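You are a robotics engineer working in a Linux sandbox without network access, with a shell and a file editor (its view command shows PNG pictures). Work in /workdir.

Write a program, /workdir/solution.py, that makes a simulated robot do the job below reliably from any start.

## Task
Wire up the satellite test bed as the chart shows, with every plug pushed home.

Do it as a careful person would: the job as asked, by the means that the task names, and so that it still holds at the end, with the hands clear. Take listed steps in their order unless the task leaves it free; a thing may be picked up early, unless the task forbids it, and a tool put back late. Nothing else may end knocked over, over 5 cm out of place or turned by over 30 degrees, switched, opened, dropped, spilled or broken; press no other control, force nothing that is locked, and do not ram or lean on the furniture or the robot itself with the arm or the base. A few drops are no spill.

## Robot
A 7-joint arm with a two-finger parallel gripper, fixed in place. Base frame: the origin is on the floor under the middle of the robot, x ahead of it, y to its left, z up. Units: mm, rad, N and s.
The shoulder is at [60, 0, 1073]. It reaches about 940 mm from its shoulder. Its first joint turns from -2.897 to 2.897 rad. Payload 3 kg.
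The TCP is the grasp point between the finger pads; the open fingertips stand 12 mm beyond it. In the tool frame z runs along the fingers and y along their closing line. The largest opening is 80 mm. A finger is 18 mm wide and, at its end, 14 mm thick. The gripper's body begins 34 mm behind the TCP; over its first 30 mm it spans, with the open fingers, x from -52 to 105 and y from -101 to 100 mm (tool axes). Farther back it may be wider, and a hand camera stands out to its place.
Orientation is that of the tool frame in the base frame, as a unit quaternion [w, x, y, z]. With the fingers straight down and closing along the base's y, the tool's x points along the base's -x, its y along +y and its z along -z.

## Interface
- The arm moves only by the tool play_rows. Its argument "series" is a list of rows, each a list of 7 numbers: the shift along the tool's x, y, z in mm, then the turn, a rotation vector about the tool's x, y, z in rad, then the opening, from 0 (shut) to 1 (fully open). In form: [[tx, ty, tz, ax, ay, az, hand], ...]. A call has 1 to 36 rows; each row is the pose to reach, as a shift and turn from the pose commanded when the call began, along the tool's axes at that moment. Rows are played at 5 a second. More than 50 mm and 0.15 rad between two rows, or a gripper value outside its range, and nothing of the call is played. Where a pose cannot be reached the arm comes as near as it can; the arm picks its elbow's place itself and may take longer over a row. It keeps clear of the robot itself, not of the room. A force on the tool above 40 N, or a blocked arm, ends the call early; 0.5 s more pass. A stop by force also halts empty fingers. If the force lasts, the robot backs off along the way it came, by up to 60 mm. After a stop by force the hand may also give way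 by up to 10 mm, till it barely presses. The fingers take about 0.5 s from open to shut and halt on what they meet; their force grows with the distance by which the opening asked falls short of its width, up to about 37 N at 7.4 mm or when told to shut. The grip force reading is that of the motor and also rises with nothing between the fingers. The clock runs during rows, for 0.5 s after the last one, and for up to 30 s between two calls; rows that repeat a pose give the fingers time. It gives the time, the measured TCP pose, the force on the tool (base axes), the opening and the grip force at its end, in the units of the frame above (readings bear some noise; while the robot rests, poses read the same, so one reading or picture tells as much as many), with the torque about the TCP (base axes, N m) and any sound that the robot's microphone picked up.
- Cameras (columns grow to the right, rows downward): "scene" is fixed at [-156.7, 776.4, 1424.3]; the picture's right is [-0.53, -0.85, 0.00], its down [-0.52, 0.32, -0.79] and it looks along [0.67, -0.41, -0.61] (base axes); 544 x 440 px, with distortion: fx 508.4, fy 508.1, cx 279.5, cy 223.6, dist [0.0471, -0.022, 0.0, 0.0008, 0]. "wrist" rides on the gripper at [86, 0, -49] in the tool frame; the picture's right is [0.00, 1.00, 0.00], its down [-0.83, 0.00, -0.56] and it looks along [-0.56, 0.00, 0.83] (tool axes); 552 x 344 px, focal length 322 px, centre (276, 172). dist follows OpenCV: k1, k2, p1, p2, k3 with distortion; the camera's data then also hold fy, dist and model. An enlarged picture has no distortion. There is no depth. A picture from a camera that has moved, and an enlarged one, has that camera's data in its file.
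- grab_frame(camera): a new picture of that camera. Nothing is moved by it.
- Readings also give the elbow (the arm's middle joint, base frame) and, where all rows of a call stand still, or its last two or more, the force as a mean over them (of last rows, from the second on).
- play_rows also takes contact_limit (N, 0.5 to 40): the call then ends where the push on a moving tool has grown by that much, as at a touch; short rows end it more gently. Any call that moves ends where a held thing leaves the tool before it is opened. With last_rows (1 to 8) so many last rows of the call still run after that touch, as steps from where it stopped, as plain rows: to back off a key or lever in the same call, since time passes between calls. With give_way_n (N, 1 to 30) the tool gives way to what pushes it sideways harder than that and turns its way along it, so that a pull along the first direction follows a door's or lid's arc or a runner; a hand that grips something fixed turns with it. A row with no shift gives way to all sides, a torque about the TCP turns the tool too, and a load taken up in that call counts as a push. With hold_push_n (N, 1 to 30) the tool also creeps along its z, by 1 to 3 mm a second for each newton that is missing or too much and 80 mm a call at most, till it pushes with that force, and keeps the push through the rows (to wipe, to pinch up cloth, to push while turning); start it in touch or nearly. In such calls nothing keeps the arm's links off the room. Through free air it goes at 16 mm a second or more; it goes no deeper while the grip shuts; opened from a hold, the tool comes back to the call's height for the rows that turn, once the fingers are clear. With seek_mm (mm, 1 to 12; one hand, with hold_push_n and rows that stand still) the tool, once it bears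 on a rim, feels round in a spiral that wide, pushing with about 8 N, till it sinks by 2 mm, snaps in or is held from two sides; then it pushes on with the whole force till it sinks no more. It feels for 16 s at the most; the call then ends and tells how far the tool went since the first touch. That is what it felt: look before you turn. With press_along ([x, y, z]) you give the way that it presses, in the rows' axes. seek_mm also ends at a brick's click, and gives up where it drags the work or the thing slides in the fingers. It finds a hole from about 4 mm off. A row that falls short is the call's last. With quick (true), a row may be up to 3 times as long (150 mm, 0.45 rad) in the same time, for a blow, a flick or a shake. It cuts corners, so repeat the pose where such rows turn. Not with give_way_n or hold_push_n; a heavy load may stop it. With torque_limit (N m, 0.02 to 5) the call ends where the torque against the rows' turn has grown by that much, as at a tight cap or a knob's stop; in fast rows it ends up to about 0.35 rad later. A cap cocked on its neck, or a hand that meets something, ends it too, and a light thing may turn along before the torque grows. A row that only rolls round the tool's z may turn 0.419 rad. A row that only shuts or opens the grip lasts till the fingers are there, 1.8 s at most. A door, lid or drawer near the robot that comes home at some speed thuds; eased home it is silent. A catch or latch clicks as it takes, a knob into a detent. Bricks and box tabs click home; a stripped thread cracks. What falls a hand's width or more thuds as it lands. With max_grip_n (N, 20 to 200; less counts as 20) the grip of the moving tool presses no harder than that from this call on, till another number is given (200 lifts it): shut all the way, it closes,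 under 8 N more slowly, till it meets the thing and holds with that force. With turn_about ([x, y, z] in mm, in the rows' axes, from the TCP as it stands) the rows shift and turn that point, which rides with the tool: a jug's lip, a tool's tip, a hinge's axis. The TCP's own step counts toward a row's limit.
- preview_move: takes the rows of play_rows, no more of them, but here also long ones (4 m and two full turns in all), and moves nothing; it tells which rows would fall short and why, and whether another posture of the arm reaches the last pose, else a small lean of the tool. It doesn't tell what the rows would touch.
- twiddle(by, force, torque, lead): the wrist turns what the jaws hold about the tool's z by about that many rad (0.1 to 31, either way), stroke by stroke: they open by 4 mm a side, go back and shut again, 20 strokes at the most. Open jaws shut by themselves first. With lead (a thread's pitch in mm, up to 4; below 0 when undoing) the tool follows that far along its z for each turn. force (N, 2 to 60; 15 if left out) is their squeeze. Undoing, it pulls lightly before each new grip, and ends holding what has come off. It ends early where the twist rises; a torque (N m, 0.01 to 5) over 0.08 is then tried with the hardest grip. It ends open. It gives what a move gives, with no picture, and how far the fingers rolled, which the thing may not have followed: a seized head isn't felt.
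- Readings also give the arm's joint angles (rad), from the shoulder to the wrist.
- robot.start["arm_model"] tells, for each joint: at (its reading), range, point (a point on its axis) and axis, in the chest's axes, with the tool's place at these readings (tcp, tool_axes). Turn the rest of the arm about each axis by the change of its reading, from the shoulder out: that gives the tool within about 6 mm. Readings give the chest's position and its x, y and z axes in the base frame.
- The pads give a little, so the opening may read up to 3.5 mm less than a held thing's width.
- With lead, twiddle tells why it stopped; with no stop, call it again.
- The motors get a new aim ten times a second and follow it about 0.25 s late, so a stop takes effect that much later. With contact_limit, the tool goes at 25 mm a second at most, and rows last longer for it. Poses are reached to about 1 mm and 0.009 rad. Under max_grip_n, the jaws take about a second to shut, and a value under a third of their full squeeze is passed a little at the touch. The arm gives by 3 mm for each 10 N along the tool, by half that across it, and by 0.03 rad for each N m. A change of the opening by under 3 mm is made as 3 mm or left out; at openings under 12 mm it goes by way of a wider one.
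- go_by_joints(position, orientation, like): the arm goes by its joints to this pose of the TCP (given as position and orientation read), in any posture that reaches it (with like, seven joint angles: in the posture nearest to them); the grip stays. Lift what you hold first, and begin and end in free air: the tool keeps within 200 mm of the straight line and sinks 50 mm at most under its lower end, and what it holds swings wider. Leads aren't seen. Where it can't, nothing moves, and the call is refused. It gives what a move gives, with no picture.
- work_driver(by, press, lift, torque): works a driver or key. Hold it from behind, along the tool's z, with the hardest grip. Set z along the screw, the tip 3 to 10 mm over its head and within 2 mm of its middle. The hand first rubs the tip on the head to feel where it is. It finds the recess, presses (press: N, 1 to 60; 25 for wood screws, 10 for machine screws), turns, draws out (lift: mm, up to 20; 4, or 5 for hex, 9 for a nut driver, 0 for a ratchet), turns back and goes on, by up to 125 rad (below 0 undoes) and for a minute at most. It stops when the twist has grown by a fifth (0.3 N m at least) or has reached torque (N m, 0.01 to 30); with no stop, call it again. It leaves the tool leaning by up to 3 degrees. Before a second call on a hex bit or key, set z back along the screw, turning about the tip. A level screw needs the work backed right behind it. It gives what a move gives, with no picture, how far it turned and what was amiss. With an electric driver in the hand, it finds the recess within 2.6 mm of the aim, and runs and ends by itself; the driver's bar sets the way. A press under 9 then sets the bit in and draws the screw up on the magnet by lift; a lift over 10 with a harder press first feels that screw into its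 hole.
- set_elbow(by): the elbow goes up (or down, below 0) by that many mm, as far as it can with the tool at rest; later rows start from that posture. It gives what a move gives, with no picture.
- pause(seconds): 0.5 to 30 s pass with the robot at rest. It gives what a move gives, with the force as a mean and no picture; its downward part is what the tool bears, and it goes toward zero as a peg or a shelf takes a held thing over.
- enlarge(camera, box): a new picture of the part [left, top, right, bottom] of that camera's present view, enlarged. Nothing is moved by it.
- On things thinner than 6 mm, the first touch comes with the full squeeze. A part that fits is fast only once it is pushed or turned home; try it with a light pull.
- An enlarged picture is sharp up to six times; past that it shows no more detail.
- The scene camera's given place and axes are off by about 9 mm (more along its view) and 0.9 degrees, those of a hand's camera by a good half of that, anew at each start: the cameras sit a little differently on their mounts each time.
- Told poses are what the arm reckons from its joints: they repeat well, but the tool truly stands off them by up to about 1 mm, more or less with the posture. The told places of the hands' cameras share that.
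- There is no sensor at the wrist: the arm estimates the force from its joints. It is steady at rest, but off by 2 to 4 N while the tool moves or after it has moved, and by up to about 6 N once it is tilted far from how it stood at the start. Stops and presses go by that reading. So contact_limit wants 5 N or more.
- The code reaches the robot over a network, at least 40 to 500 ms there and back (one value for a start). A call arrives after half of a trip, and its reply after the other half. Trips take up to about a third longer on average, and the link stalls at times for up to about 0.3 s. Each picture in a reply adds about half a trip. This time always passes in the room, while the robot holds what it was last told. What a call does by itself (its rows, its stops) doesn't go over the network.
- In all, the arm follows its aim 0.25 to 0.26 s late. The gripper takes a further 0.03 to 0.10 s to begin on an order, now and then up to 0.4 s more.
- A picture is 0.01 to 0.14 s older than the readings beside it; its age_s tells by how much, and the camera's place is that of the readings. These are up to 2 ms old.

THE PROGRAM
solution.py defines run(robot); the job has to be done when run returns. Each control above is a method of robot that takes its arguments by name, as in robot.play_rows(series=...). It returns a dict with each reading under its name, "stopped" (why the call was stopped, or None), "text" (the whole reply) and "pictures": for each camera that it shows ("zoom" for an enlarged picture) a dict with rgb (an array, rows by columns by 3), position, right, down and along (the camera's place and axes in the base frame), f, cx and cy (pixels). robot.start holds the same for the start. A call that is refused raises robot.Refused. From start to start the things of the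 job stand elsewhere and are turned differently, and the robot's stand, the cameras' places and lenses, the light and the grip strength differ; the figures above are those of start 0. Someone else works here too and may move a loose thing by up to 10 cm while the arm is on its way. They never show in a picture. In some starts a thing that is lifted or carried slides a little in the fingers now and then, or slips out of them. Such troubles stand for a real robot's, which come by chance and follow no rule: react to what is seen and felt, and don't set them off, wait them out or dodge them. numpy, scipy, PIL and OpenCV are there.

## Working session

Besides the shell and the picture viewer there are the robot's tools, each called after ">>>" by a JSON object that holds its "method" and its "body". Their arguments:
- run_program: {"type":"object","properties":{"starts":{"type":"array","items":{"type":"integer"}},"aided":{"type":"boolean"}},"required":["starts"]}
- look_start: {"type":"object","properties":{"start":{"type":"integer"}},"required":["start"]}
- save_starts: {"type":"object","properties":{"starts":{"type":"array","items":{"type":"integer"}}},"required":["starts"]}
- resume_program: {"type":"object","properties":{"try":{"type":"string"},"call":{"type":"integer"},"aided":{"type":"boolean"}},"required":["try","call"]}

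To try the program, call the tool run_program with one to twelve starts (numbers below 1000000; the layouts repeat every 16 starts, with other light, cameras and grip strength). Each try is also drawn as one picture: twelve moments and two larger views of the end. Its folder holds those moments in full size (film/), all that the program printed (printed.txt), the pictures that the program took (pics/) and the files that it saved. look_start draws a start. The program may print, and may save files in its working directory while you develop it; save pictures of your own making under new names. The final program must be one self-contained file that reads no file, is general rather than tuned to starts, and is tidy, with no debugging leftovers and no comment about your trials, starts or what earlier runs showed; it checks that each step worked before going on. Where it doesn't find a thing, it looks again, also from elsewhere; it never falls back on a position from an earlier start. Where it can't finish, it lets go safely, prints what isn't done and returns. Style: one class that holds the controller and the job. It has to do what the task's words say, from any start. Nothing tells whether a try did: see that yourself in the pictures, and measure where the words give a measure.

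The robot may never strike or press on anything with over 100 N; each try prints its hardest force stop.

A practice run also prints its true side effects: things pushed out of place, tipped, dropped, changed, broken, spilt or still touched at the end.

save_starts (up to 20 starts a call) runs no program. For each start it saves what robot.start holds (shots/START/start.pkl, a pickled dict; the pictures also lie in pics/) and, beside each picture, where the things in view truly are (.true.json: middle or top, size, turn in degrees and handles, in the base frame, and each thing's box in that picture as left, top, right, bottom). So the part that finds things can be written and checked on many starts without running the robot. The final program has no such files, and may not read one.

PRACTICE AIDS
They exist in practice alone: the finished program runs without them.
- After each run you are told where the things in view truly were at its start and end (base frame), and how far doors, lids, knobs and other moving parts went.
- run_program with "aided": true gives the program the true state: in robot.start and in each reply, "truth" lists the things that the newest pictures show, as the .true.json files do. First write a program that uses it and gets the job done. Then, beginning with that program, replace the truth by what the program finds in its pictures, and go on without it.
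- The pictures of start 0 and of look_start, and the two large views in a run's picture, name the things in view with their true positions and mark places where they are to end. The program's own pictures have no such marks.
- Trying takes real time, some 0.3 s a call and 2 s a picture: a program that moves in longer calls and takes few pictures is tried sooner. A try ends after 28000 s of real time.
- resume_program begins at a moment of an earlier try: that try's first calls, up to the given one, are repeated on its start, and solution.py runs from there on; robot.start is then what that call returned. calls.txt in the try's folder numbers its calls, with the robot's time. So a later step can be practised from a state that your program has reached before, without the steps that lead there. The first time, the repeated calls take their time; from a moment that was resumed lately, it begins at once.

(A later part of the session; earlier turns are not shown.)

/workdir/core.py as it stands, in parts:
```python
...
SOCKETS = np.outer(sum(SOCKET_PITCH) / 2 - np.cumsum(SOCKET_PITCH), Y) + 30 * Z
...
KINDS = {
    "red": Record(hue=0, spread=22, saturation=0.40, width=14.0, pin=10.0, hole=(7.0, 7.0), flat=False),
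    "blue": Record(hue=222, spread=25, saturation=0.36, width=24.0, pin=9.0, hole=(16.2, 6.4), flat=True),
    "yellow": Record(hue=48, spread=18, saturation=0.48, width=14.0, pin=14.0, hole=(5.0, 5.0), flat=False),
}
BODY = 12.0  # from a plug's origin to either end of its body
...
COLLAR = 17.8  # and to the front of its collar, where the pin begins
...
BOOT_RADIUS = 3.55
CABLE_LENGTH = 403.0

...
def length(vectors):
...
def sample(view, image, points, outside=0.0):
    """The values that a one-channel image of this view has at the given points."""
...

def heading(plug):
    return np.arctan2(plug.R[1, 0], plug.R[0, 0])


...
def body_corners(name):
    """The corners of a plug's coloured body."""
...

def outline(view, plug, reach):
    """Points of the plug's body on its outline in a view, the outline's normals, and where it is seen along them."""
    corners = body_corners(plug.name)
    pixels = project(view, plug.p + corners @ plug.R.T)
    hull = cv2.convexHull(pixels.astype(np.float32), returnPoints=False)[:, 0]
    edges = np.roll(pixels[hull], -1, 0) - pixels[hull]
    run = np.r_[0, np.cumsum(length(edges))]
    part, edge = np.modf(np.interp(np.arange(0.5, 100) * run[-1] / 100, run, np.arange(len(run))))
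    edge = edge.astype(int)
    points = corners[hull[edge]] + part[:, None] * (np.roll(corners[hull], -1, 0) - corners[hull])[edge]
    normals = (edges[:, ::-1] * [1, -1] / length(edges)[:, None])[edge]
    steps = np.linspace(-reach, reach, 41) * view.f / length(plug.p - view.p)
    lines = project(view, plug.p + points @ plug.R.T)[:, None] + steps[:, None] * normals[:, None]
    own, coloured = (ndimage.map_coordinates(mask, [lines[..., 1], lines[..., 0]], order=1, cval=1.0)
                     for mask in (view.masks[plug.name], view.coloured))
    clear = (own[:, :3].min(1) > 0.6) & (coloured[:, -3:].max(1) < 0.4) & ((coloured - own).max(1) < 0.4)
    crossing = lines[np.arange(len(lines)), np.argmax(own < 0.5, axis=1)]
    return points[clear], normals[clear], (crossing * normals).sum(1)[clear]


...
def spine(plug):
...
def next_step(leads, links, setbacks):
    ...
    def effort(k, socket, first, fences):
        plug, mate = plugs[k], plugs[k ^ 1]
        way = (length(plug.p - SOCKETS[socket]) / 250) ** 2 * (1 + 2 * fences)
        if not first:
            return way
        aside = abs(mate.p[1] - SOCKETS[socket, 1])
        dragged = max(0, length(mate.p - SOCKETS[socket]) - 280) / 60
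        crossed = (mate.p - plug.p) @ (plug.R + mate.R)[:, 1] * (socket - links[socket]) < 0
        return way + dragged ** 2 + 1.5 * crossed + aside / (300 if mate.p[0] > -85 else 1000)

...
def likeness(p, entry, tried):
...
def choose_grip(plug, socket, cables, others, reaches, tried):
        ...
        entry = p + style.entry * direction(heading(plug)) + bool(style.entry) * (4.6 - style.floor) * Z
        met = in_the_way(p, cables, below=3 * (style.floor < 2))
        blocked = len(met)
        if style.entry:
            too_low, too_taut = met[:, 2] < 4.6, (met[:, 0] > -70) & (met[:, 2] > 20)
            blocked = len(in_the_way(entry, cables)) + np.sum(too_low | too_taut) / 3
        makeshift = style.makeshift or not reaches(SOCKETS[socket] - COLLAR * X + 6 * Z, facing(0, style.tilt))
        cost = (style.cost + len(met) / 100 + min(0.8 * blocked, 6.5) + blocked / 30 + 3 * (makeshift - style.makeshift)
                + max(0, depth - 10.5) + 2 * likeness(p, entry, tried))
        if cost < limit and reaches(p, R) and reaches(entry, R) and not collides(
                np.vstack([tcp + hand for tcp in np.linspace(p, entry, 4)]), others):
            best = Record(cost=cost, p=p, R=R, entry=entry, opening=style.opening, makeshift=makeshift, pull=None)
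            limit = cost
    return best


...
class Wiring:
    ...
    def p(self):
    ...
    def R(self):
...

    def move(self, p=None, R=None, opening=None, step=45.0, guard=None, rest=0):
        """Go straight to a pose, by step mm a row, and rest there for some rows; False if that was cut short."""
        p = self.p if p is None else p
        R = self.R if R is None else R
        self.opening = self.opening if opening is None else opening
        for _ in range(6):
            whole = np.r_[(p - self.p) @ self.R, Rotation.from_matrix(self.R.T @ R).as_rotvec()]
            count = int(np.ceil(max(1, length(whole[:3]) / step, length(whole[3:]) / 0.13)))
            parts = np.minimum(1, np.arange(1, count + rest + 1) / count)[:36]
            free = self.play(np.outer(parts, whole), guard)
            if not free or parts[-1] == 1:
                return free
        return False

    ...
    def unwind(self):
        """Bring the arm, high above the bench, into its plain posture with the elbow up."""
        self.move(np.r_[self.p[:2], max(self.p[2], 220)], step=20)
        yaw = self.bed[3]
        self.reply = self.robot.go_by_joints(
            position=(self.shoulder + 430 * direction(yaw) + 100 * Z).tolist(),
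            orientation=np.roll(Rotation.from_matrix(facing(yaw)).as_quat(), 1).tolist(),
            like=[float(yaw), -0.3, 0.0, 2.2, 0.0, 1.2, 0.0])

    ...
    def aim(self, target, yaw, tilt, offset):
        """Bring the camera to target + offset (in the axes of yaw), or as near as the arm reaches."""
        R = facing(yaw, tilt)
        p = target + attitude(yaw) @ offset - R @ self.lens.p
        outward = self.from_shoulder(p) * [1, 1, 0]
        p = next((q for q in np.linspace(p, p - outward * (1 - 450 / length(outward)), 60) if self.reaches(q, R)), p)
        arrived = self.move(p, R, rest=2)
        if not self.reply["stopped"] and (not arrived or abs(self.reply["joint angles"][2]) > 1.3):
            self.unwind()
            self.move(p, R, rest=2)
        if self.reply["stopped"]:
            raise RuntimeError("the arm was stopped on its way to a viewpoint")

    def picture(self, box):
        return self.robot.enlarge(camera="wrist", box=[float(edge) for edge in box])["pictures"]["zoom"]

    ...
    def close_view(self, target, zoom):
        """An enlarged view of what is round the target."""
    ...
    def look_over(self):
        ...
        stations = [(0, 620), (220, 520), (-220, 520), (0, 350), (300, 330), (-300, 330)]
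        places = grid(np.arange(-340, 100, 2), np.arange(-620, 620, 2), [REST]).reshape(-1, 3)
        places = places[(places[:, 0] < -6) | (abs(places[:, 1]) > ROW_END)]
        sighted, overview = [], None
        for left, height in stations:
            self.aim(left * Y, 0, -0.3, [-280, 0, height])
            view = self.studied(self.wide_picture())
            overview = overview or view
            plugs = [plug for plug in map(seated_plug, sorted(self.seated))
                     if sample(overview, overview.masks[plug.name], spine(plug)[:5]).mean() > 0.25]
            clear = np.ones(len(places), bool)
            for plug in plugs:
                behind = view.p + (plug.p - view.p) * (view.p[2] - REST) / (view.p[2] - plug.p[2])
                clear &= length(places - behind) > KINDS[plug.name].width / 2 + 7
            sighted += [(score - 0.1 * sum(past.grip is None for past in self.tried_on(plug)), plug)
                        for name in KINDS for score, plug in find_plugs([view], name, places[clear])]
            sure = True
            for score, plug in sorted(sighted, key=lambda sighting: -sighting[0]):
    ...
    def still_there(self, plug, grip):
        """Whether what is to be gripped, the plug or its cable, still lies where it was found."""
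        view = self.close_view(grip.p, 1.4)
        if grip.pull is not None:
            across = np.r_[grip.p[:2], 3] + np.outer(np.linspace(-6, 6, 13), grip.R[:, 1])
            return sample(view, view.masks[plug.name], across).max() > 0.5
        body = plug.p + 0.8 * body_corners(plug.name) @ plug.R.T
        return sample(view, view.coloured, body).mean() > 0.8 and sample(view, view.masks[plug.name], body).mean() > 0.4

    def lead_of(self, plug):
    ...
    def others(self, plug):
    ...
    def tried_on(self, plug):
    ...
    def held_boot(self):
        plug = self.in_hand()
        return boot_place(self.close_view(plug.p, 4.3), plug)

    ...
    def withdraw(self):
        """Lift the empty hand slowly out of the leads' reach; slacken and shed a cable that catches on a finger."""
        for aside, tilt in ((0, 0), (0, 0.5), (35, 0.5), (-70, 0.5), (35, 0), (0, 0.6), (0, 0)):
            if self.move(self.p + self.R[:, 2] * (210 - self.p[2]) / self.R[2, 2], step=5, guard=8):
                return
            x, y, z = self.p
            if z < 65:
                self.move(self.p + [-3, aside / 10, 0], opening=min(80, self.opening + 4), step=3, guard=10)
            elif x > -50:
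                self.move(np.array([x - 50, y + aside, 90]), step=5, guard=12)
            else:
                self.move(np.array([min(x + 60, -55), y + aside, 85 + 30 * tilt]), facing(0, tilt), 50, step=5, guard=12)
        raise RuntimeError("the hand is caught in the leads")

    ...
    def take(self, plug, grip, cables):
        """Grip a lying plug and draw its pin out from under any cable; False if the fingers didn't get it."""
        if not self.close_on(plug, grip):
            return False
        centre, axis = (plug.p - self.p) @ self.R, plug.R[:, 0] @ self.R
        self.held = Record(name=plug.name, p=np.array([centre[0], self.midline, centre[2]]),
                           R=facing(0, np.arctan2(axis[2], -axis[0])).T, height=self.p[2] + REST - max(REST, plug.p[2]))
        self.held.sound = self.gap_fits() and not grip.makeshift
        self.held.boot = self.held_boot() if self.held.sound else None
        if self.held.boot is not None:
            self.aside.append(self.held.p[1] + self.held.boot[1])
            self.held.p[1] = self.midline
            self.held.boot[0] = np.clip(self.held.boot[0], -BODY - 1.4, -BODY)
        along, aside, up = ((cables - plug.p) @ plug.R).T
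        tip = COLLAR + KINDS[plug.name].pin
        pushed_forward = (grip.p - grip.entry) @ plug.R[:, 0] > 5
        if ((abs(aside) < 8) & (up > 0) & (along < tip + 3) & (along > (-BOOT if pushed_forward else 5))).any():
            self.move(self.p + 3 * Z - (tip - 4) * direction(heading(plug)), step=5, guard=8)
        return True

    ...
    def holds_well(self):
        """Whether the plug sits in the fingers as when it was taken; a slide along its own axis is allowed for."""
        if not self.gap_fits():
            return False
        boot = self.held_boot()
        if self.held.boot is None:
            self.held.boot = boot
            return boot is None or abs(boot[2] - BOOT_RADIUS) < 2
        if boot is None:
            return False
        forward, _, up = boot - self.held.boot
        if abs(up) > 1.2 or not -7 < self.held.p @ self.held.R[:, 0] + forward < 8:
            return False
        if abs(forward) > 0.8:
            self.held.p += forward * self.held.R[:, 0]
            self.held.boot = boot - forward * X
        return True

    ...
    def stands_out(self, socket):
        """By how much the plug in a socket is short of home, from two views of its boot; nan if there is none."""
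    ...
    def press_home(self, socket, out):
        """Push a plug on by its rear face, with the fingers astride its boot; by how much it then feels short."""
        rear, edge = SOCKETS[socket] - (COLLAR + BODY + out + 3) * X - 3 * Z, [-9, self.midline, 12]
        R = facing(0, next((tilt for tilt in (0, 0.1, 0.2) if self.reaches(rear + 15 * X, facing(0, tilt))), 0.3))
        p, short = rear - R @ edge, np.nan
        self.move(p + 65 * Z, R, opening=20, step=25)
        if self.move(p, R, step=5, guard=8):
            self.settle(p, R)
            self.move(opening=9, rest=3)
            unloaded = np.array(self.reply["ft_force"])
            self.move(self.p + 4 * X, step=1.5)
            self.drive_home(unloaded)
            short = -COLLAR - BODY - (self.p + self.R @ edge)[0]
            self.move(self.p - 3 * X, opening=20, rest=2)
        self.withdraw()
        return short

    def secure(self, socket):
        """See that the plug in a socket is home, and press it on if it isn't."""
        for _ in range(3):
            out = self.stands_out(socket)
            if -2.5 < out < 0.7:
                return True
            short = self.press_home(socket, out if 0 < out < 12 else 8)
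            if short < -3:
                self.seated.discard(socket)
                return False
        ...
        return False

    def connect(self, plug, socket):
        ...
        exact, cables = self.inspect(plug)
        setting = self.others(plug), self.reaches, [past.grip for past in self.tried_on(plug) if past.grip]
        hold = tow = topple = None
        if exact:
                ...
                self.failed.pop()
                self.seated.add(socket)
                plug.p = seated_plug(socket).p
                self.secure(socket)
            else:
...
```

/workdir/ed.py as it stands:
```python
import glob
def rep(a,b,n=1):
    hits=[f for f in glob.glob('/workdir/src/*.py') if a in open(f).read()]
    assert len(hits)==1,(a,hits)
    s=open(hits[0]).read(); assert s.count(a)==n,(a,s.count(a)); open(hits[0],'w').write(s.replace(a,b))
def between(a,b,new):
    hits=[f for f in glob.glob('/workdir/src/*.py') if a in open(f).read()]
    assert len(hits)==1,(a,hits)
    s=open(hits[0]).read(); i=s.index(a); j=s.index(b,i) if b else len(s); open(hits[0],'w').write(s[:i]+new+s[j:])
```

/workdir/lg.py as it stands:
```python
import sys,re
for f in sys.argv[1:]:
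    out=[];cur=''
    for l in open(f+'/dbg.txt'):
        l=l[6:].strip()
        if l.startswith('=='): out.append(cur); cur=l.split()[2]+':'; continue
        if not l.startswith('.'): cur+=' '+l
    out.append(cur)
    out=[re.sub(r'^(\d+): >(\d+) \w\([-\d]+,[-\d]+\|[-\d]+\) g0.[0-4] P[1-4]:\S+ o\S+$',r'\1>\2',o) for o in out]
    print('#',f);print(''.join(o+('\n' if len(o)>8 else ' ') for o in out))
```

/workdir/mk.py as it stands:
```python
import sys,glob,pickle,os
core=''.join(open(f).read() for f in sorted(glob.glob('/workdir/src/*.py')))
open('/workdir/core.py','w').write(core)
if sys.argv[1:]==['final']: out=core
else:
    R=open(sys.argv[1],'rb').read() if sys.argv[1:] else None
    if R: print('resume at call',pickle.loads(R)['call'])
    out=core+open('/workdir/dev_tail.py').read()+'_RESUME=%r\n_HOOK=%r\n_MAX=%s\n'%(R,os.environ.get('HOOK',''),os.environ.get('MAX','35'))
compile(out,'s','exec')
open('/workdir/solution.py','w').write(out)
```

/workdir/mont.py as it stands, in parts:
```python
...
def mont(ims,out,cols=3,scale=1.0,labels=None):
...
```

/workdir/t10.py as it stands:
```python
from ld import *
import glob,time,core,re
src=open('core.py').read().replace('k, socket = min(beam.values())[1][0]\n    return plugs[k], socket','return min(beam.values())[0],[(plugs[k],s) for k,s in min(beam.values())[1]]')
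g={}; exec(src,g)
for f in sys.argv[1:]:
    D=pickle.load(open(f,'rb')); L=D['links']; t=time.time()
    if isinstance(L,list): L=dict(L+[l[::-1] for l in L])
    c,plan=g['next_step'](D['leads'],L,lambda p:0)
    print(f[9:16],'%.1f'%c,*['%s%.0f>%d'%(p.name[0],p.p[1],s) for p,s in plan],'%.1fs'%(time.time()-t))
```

View /workdir/v/a.png

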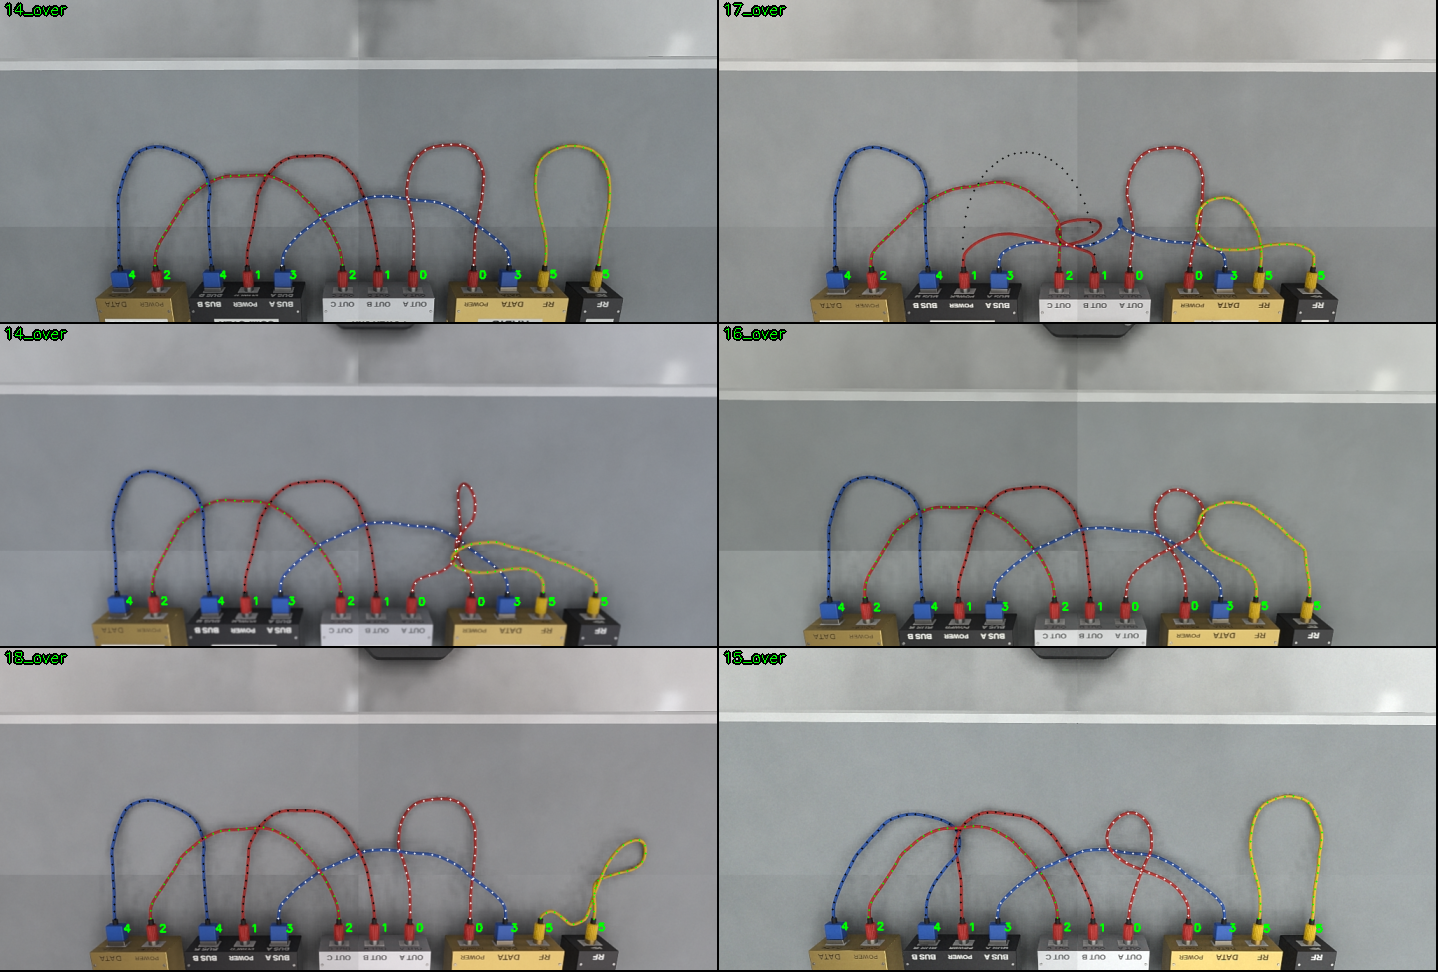

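```bash
cd /workdir && python mont.py v/a.png 1 0.6 runs/016_start29/{05,06,13,17}_insp.png runs/016_start25/08_insp.png; python mont.py v/b.png 4 0.5 runs/016_start29/{05,17}_hand*.png runs/016_start25/08_hand*.png runs/016_start29/{06,16}_hand*.png;  python t6.py runs/016_start29/1[34]_insp.pkl
```

```text
start29/13 [1.47] r(-146,-95,5.7|51,-8.2,-0.0) 0.20 0.2 0.2
start29/14 [1.44] r(-147,-93,5.8|57,5.9,0.0) 0.10 0.2 0.2
```

View /workdir/v/a.png

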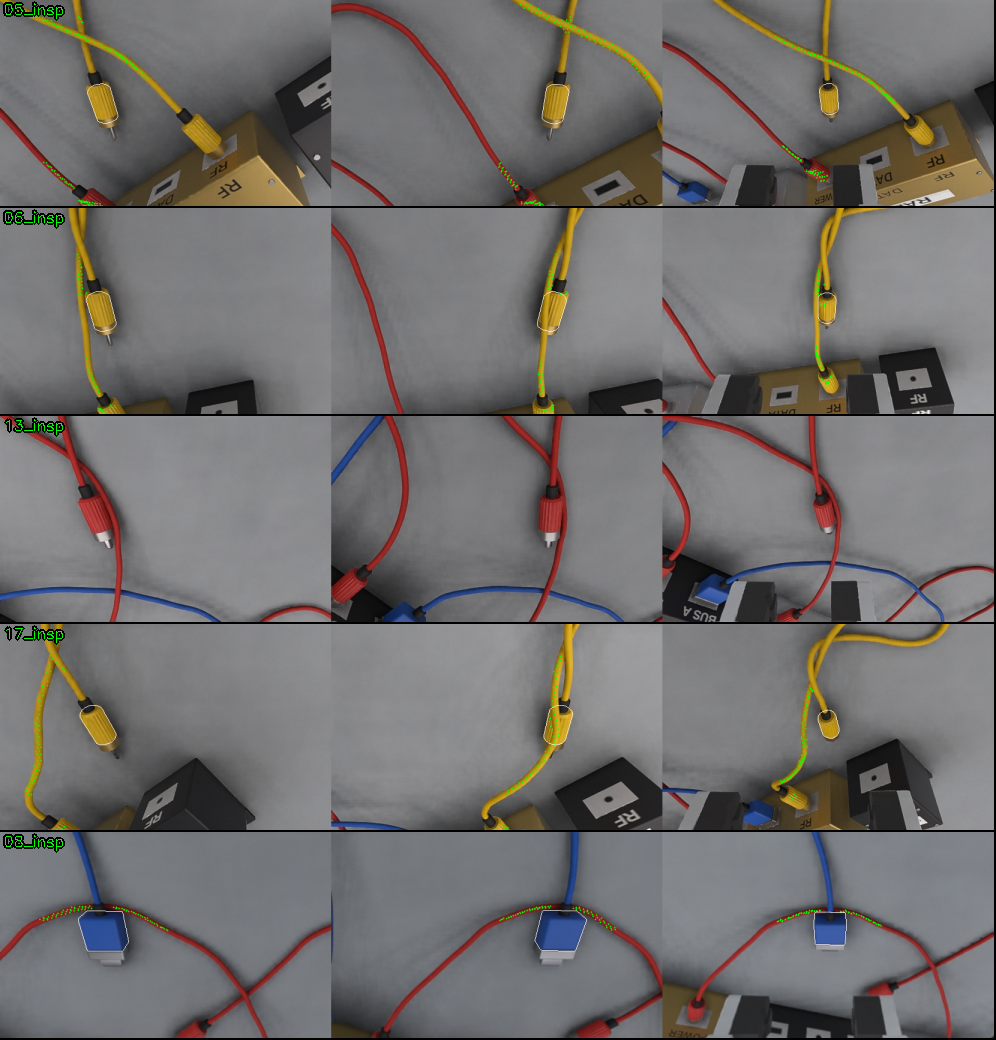

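View /workdir/v/b.png

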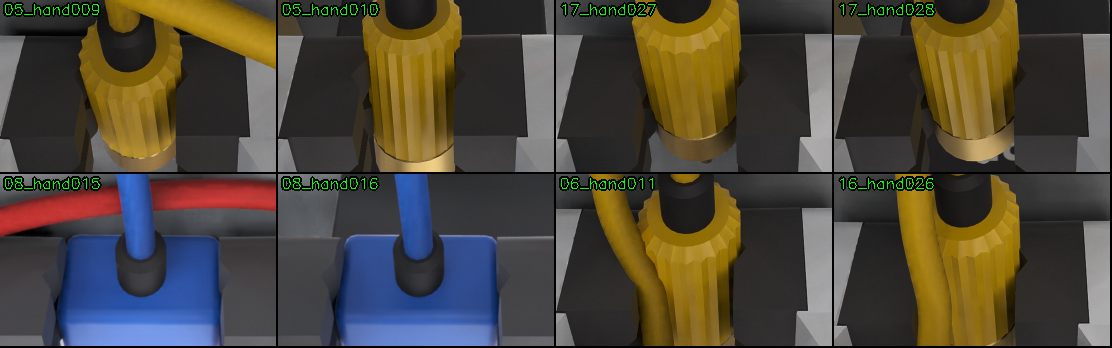

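```bash
cd /workdir && python - <<'E'
import cv2
from mont import mont
ks=[(24,1),(24,4),(24,5),(24,6),(24,8),(24,9),(24,12),(24,13),(24,14),(29,3),(29,4),(29,5)]
mont([cv2.imread('runs/016_start%d/%02d_over.png'%k)[60:,60:] for k in ks],'v/a.png',3,0.6,[str(k) for k in ks])
E
```

```text
(no output)
```

View /workdir/v/a.png

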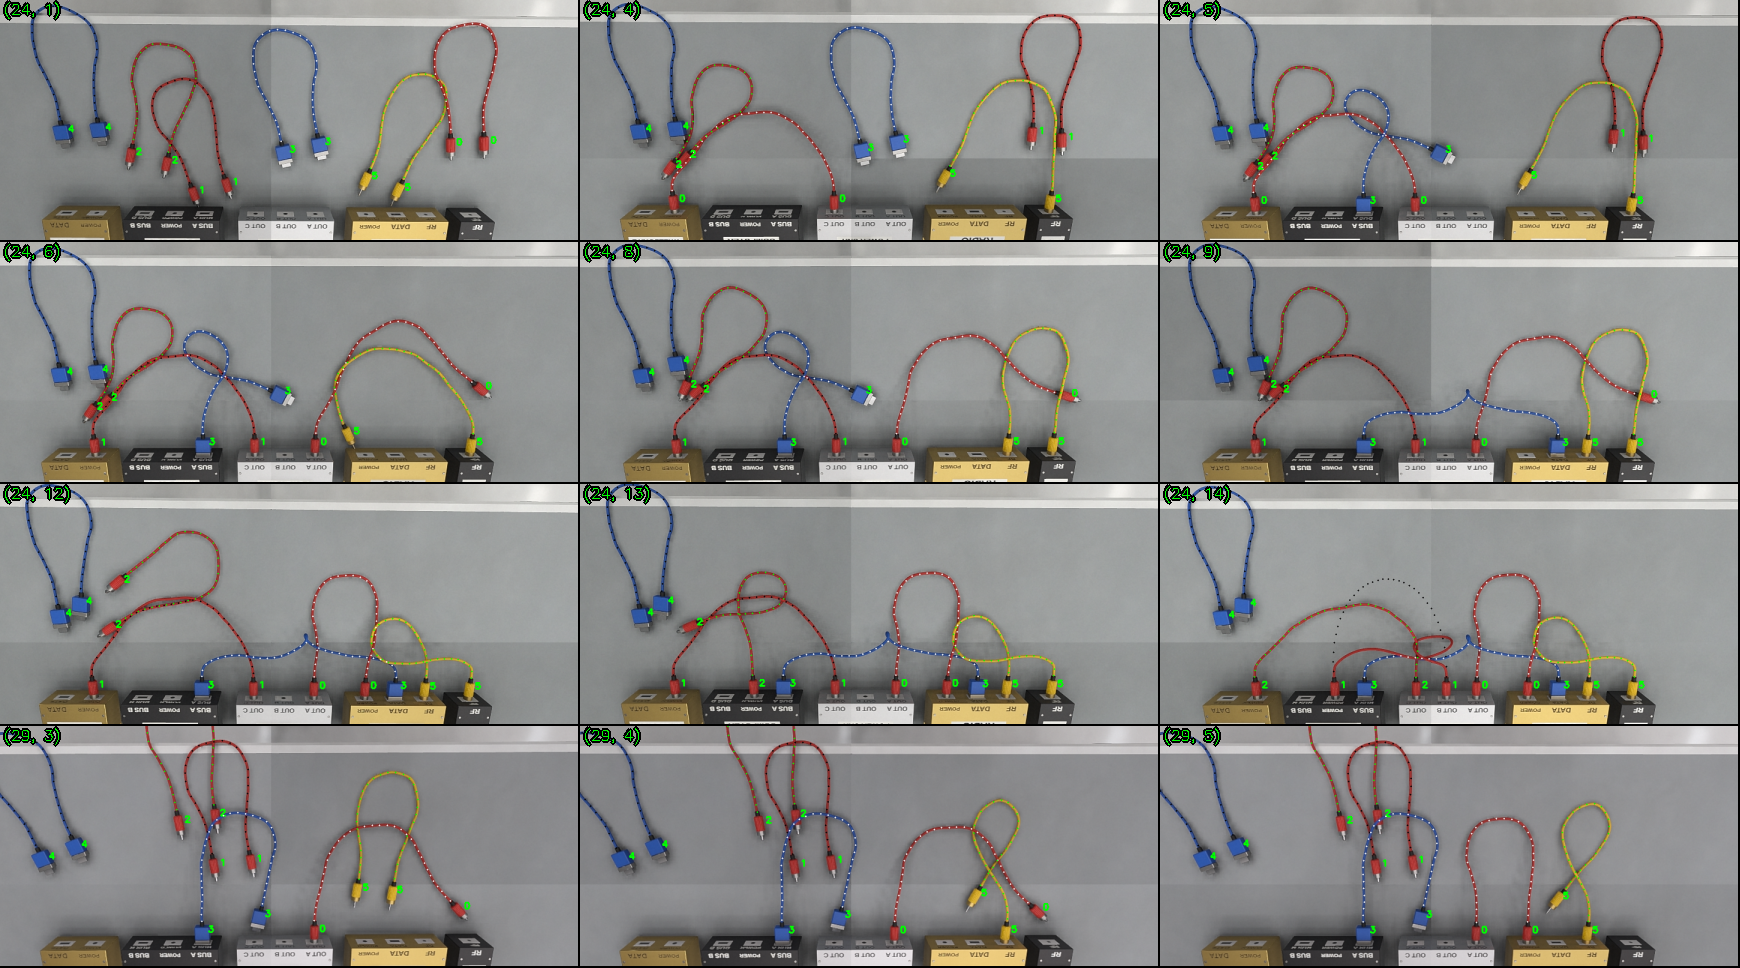

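```bash
cd /workdir && python - <<'E'
from ed import *
rep('''        return way + dragged ** 2 + 1.5 * crossed +''','''        passed = (mate.p[1] - plug.p[1]) * (SOCKETS[socket, 1] - mate.p[1]) > 0
        return way + dragged ** 2 + 4 * crossed + 2.5 * passed +''')
rep('opening=None, step=45.0,','opening=None, step=25.0,')
rep('self.move(p + 65 * Z, R, opening=20, step=25)','self.move(p + 65 * Z, R, opening=20)')
rep('self.move(np.r_[self.p[:2], max(self.p[2], 220)], step=20)\n        yaw','yaw')
between('        arrived = self.move(p, R, rest=2)','    def picture(','''        if self.move(p, R, rest=2) and abs(self.reply["joint angles"][2]) < 1.3:
            return
        self.withdraw()
        self.unwind()
        self.move(p, R, rest=2)
        if self.reply["stopped"]:
            raise RuntimeError("the arm was stopped on its way to a viewpoint")

''')
rep('self.R[:, 2] * (210 - self.p[2]) / self.R[2, 2]','self.R[:, 2] * max(0, 210 - self.p[2]) / self.R[2, 2]')
rep('''            if self.move(self.p + self.R[:, 2] * max(0, 210 - self.p[2]) / self.R[2, 2], step=5, guard=8):
                return
''','''            self.move(self.p + self.R[:, 2] * max(0, 210 - self.p[2]) / self.R[2, 2], step=5, guard=8)
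            if not self.reply["stopped"]:
                return
''')
rep('self.close_view(plug.p, 4.3)','self.close_view(plug.p - 0.7 * BODY * plug.R[:, 0], 4.3)')
rep('''            plugs = [plug for plug in map(seated_plug, sorted(self.seated))
                     if sample(overview, overview.masks[plug.name], spine(plug)[:5]).mean() > 0.25]''','''            plugs = [plug for plug in map(seated_plug, sorted(self.seated))
                     if cover(overview, overview.masks[plug.name], plug) > 0.25]''')
rep('''        body = plug.p + 0.8 * body_corners(plug.name) @ plug.R.T
        return sample(view, view.coloured, body).mean() > 0.8 and sample(view, view.masks[plug.name], body).mean() > 0.4
''','''        return cover(view, view.coloured, plug) > 0.8 and cover(view, view.masks[plug.name], plug) > 0.4
''')
rep('''def outline(''','''def cover(view, mask, plug):
    """The share of a plug's body that falls on a mask of this view."""
    return sample(view, mask, plug.p + 0.8 * body_corners(plug.name) @ plug.R.T).mean()


def outline(''')
rep('''def heading(plug):''','''def socket_holding(plug):
    """The socket that a plug's pin sticks in, if any."""
    for socket, gap in enumerate(SOCKETS - plug.p - (COLLAR + KINDS[plug.name].pin) * plug.R[:, 0]):
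        if gap[0] < -1 and length(gap[1:]) < 5:
            return socket
    return None


def heading(plug):''')
between('        self.held.boot = self.held_boot() if self.held.sound','        along, aside, up = ((cables - plug.p)','''        boot = self.held_boot() if self.held.sound else None
        self.held.seen = boot is not None
        self.held.boot = np.clip(boot, BOOT_FOOT - 0.8, BOOT_FOOT + 0.8) if self.held.seen else BOOT_FOOT
        if self.held.seen:
            self.aside.append(self.held.p[1] + boot[1])
            self.held.p[1] = self.midline
''')
between('        if self.held.boot is None:\n            self.held.boot = boot','        forward, _, up = boot','''        if boot is None:
            return not self.held.seen
''')
rep('''            self.held.boot = boot - forward * X
''','')
rep('''CABLE_LENGTH = 403.0''','''BOOT_FOOT = np.array([-12.7, 0.0, 4.1])  # where the boot's top is seen to meet the body
CABLE_LENGTH = 403.0''')
rep('''        setting = self.others(plug), self.reaches, [past.grip for past in self.tried_on(plug) if past.grip]
''','''        if exact and socket_holding(exact) is not None:
            self.secure(socket_holding(exact))
            return
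        setting = self.others(plug), self.reaches, [past.grip for past in self.tried_on(plug) if past.grip]
''')
rep('''                self.seated.add(socket)
                plug.p''','''                plug.p''')
rep('''        for _ in range(3):
            out = self.stands_out(socket)''','''        self.seated.add(socket)
        for _ in range(3):
            out = self.stands_out(socket)''')
rep('''+ max(0, depth - 10.5) + 2 * likeness(p, entry, tried))''','''+ max(0, depth - 10.5) + 2 * likeness(p, entry, tried) + sum(past.pull is None for past in tried))''')
E
python mk.py; python t10.py runs/016_*/01_over.pkl runs/014_*/01_over.pkl; MAX=6 HOOK='w.links.update({3:5,5:3,4:8,8:4}); w.seated.discard(9)' python mk.py runs/016_start19/14_state.pkl
```

```text
start19 19.7 y198>0 y144>1 b94>2 r-66>5 r-168>6 r-126>8 r-214>10 b38>7 r290>4 r348>3 b-278>9 b-338>11 0.8s
start24 20.3 r-72>6 r-130>10 b24>7 r298>4 y222>0 y164>1 b82>2 r-172>5 r-230>8 r354>3 b-276>9 b-336>11 0.8s
start25 17.6 r-224>10 y238>0 y182>1 b128>2 r-66>5 r-174>6 r-126>8 b-294>9 b-354>11 b72>7 r296>4 r356>3 0.8s
start27 22.1 r-210>10 r-72>8 b32>7 r-18>5 r266>4 r324>3 y200>0 y138>1 b92>2 r-168>6 b-348>9 b-406>11 0.8s
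start29 18.3 b-70>7 r276>4 y148>1 r338>3 y208>0 b-14>2 r-138>8 r-26>6 b-306>9 b-362>11 r-86>10 r-80>5 0.9s
start30 19.4 y150>1 r-34>6 b74>2 r-186>5 r-244>8 b-324>9 b-382>11 r-92>10 b26>7 r318>4 r378>3 y212>0 0.8s
start17 22.1 r-66>6 r-124>10 b18>7 r292>4 y242>0 y184>1 b76>2 r350>3 r-174>5 r-230>8 b-328>9 b-386>11 0.8s
start18 22.2 r-82>6 b-298>9 b-346>11 r-142>10 y222>0 r-92>8 y164>1 b52>7 r-22>5 b110>2 r280>4 r336>3 0.8s
start20 21.9 r-64>6 b60>7 r176>4 r-176>5 r230>3 y240>0 y176>1 b116>2 r-236>8 b-288>9 b-340>11 r-86>10 0.8s
start22 13.4 y200>0 y152>1 b2>7 b54>2 r-60>5 r202>4 r-190>6 r262>3 r-108>8 r-246>10 b-296>9 b-356>11 0.8s
start37 30.7 y196>0 y144>1 b68>2 r-52>5 r-210>10 r-150>6 r-110>8 b-324>9 b-384>11 b10>7 r324>4 r380>3 0.7s
start47 13.9 b164>2 r-52>5 r-196>6 r-112>8 r-252>10 b108>7 r302>4 r360>3 b-320>9 b-378>11 y222>0 y166>1 0.7s
resume at call 511
```

```bash
cd /workdir && MAX=8 HOOK='w.links.update({3:5,5:3,4:8,8:4}); w.seated.discard(9)' python mk.py runs/016_start19/14_state.pkl
```

```text
resume at call 511
```

>>> {"method": "resume_program", "body": {"try": "016_start19", "call": 511}}

```text
start 19: the program ran to its end; ended at 1265 s after 232 calls; force stops 0; side effects: none; picture: runs/017_start19/film.png
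truly, at the start (base frame, mm): yellow coax lead middle [601.0, 20.0, 748.0]; yellow coax plug middle [692.0, 101.0, 747.0], turned -63.0 degrees; yellow coax plug middle [719.0, 48.0, 747.0], turned -63.0 degrees; red power lead middle [514.0, 252.0, 743.0]; red power plug middle [635.0, 249.0, 747.0], turned -106.0 degrees; red power plug middle [618.0, 191.0, 747.0], turned -106.0 degrees; red power lead middle [619.0, -196.0, 743.0]; red power plug middle [735.0, -164.0, 747.0], turned -88.0 degrees; red power plug middle [737.0, -223.0, 747.0], turned -89.0 degrees; red power lead middle [504.0, -245.0, 744.0]; red power plug middle [624.0, -267.0, 747.0], turned -113.0 degrees; red power plug middle [601.0, -313.0, 747.0], turned -112.0 degrees; blue data lead middle [534.0, 2.0, 743.0]; blue data plug middle [655.0, -5.0, 747.0], turned -108.0 degrees; blue data plug middle [637.0, -62.0, 747.0], turned -108.0 degrees; blue data lead middle [467.0, -412.0, 741.0]
truly, at the end (base frame, mm): yellow coax lead middle [635.0, 196.0, 759.0]; yellow coax plug middle [753.0, 240.0, 770.0], turned -90.0 degrees; yellow coax plug middle [753.0, 165.0, 770.0], turned -90.0 degrees; red power lead middle [609.0, 5.0, 747.0]; red power plug middle [751.0, 65.0, 770.0], turned -90.0 degrees; red power plug middle [590.0, -32.0, 747.0], turned -45.0 degrees; red power lead middle [646.0, -132.0, 753.0]; red power plug middle [751.0, -20.0, 770.0], turned -90.0 degrees; red power plug middle [751.0, -255.0, 770.0], turned -91.0 degrees; red power lead middle [650.0, -252.0, 753.0]; red power plug middle [751.0, -120.0, 770.0], turned -89.0 degrees; red power plug middle [751.0, -385.0, 770.0], turned -91.0 degrees; blue data lead middle [663.0, -45.0, 758.0]; blue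 data plug middle [750.0, 115.0, 770.0], turned -88.0 degrees; blue data plug middle [750.0, -204.0, 770.0], turned -94.0 degrees; blue data lead middle [635.0, -367.0, 754.0]
Not finished: dev limit. Sockets without a plug, counted from the left: [6].
```

```bash
cd /workdir && python lg.py runs/017_*; python mont.py v/a.png 3 0.55 runs/017_*/*_over.png
```

```text
# runs/017_start19
 1: r#3 g0.0 ! in unplug to [-43 162 33] at [-42 163 33] None pop PUT_DOWN UNPLUG
2: r#4 g0.0 ! in unplug to [-43 77 33] at [-43 77 33] None pop PUT_DOWN UNPLUG
3: r#5 g0.0 ! in unplug to [-43 27 33] at [-43 27 34] None pop PUT_DOWN UNPLUG
4>3 5: >9 b(-18,-207|-0) o-0.5
6: >4 r(-80,28,8.2|14,5,0) g0.0 B [-12.8 0.6 1.0] FAILED holds_well (12.7) FAILED insert (12.7) ! in put_down to [-81 78 14] at [-81 78 15] guard PUT_DOWN
7: >4 r(-79,78,10.7|14,13,-0) g0.0 P3:0.3 o-0.0
8: >5 r(-130,47|-47) g1.5[0 0 6]e49 B None B [-13.1 0.4 2.1] FAILED holds_well (12.7) FAILED insert (12.7) ! in put_down to [-166 64 14] at [-166 65 20] guard PUT_DOWN END real 1429 3-None 4-8 6-10 2-7 9-11 0-1 j [-0.2 0.9 -0.1 0.2 -0.7] [0.1 2.4 0.3 2.0 0.9]
```

```bash
cd /workdir && python mk.py && awk 'length>120{print FILENAME": "FNR": "$0}' src/*.py
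```

```text
src/c_leads.py: 68:         core, profile = np.sign(ring) * [0, 10.5, 5.5], [(-12, 0.2), (-11.3, 1.35), (-10.5, 1.5), (11.3, 1.45), (12, 0.2)]
src/c_leads.py: 108:             return np.r_[np.concatenate(errors), (x - start) * [0.1, 0.1, 0.1, 1, 1, 1 if KINDS[plug.name].flat else 1e3, 1]]
src/d_plan.py: 220:         if reaches(entry, R) and reaches(p, R) and not collides(np.vstack([q + hand for q in np.linspace(entry, p, 6)]), others):
src/g_job.py: 115:                 self.move(np.array([min(x + 60, -55), y + aside, 85 + 30 * tilt]), facing(0, tilt), 50, step=5, guard=12)
src/g_job.py: 197:         for x, aside, swing in itertools.product(range(-190, -70, 12), range(-144, 145, 12), (0, 0.4, -0.4, 1.2, -1.2, 2, -2)):
```

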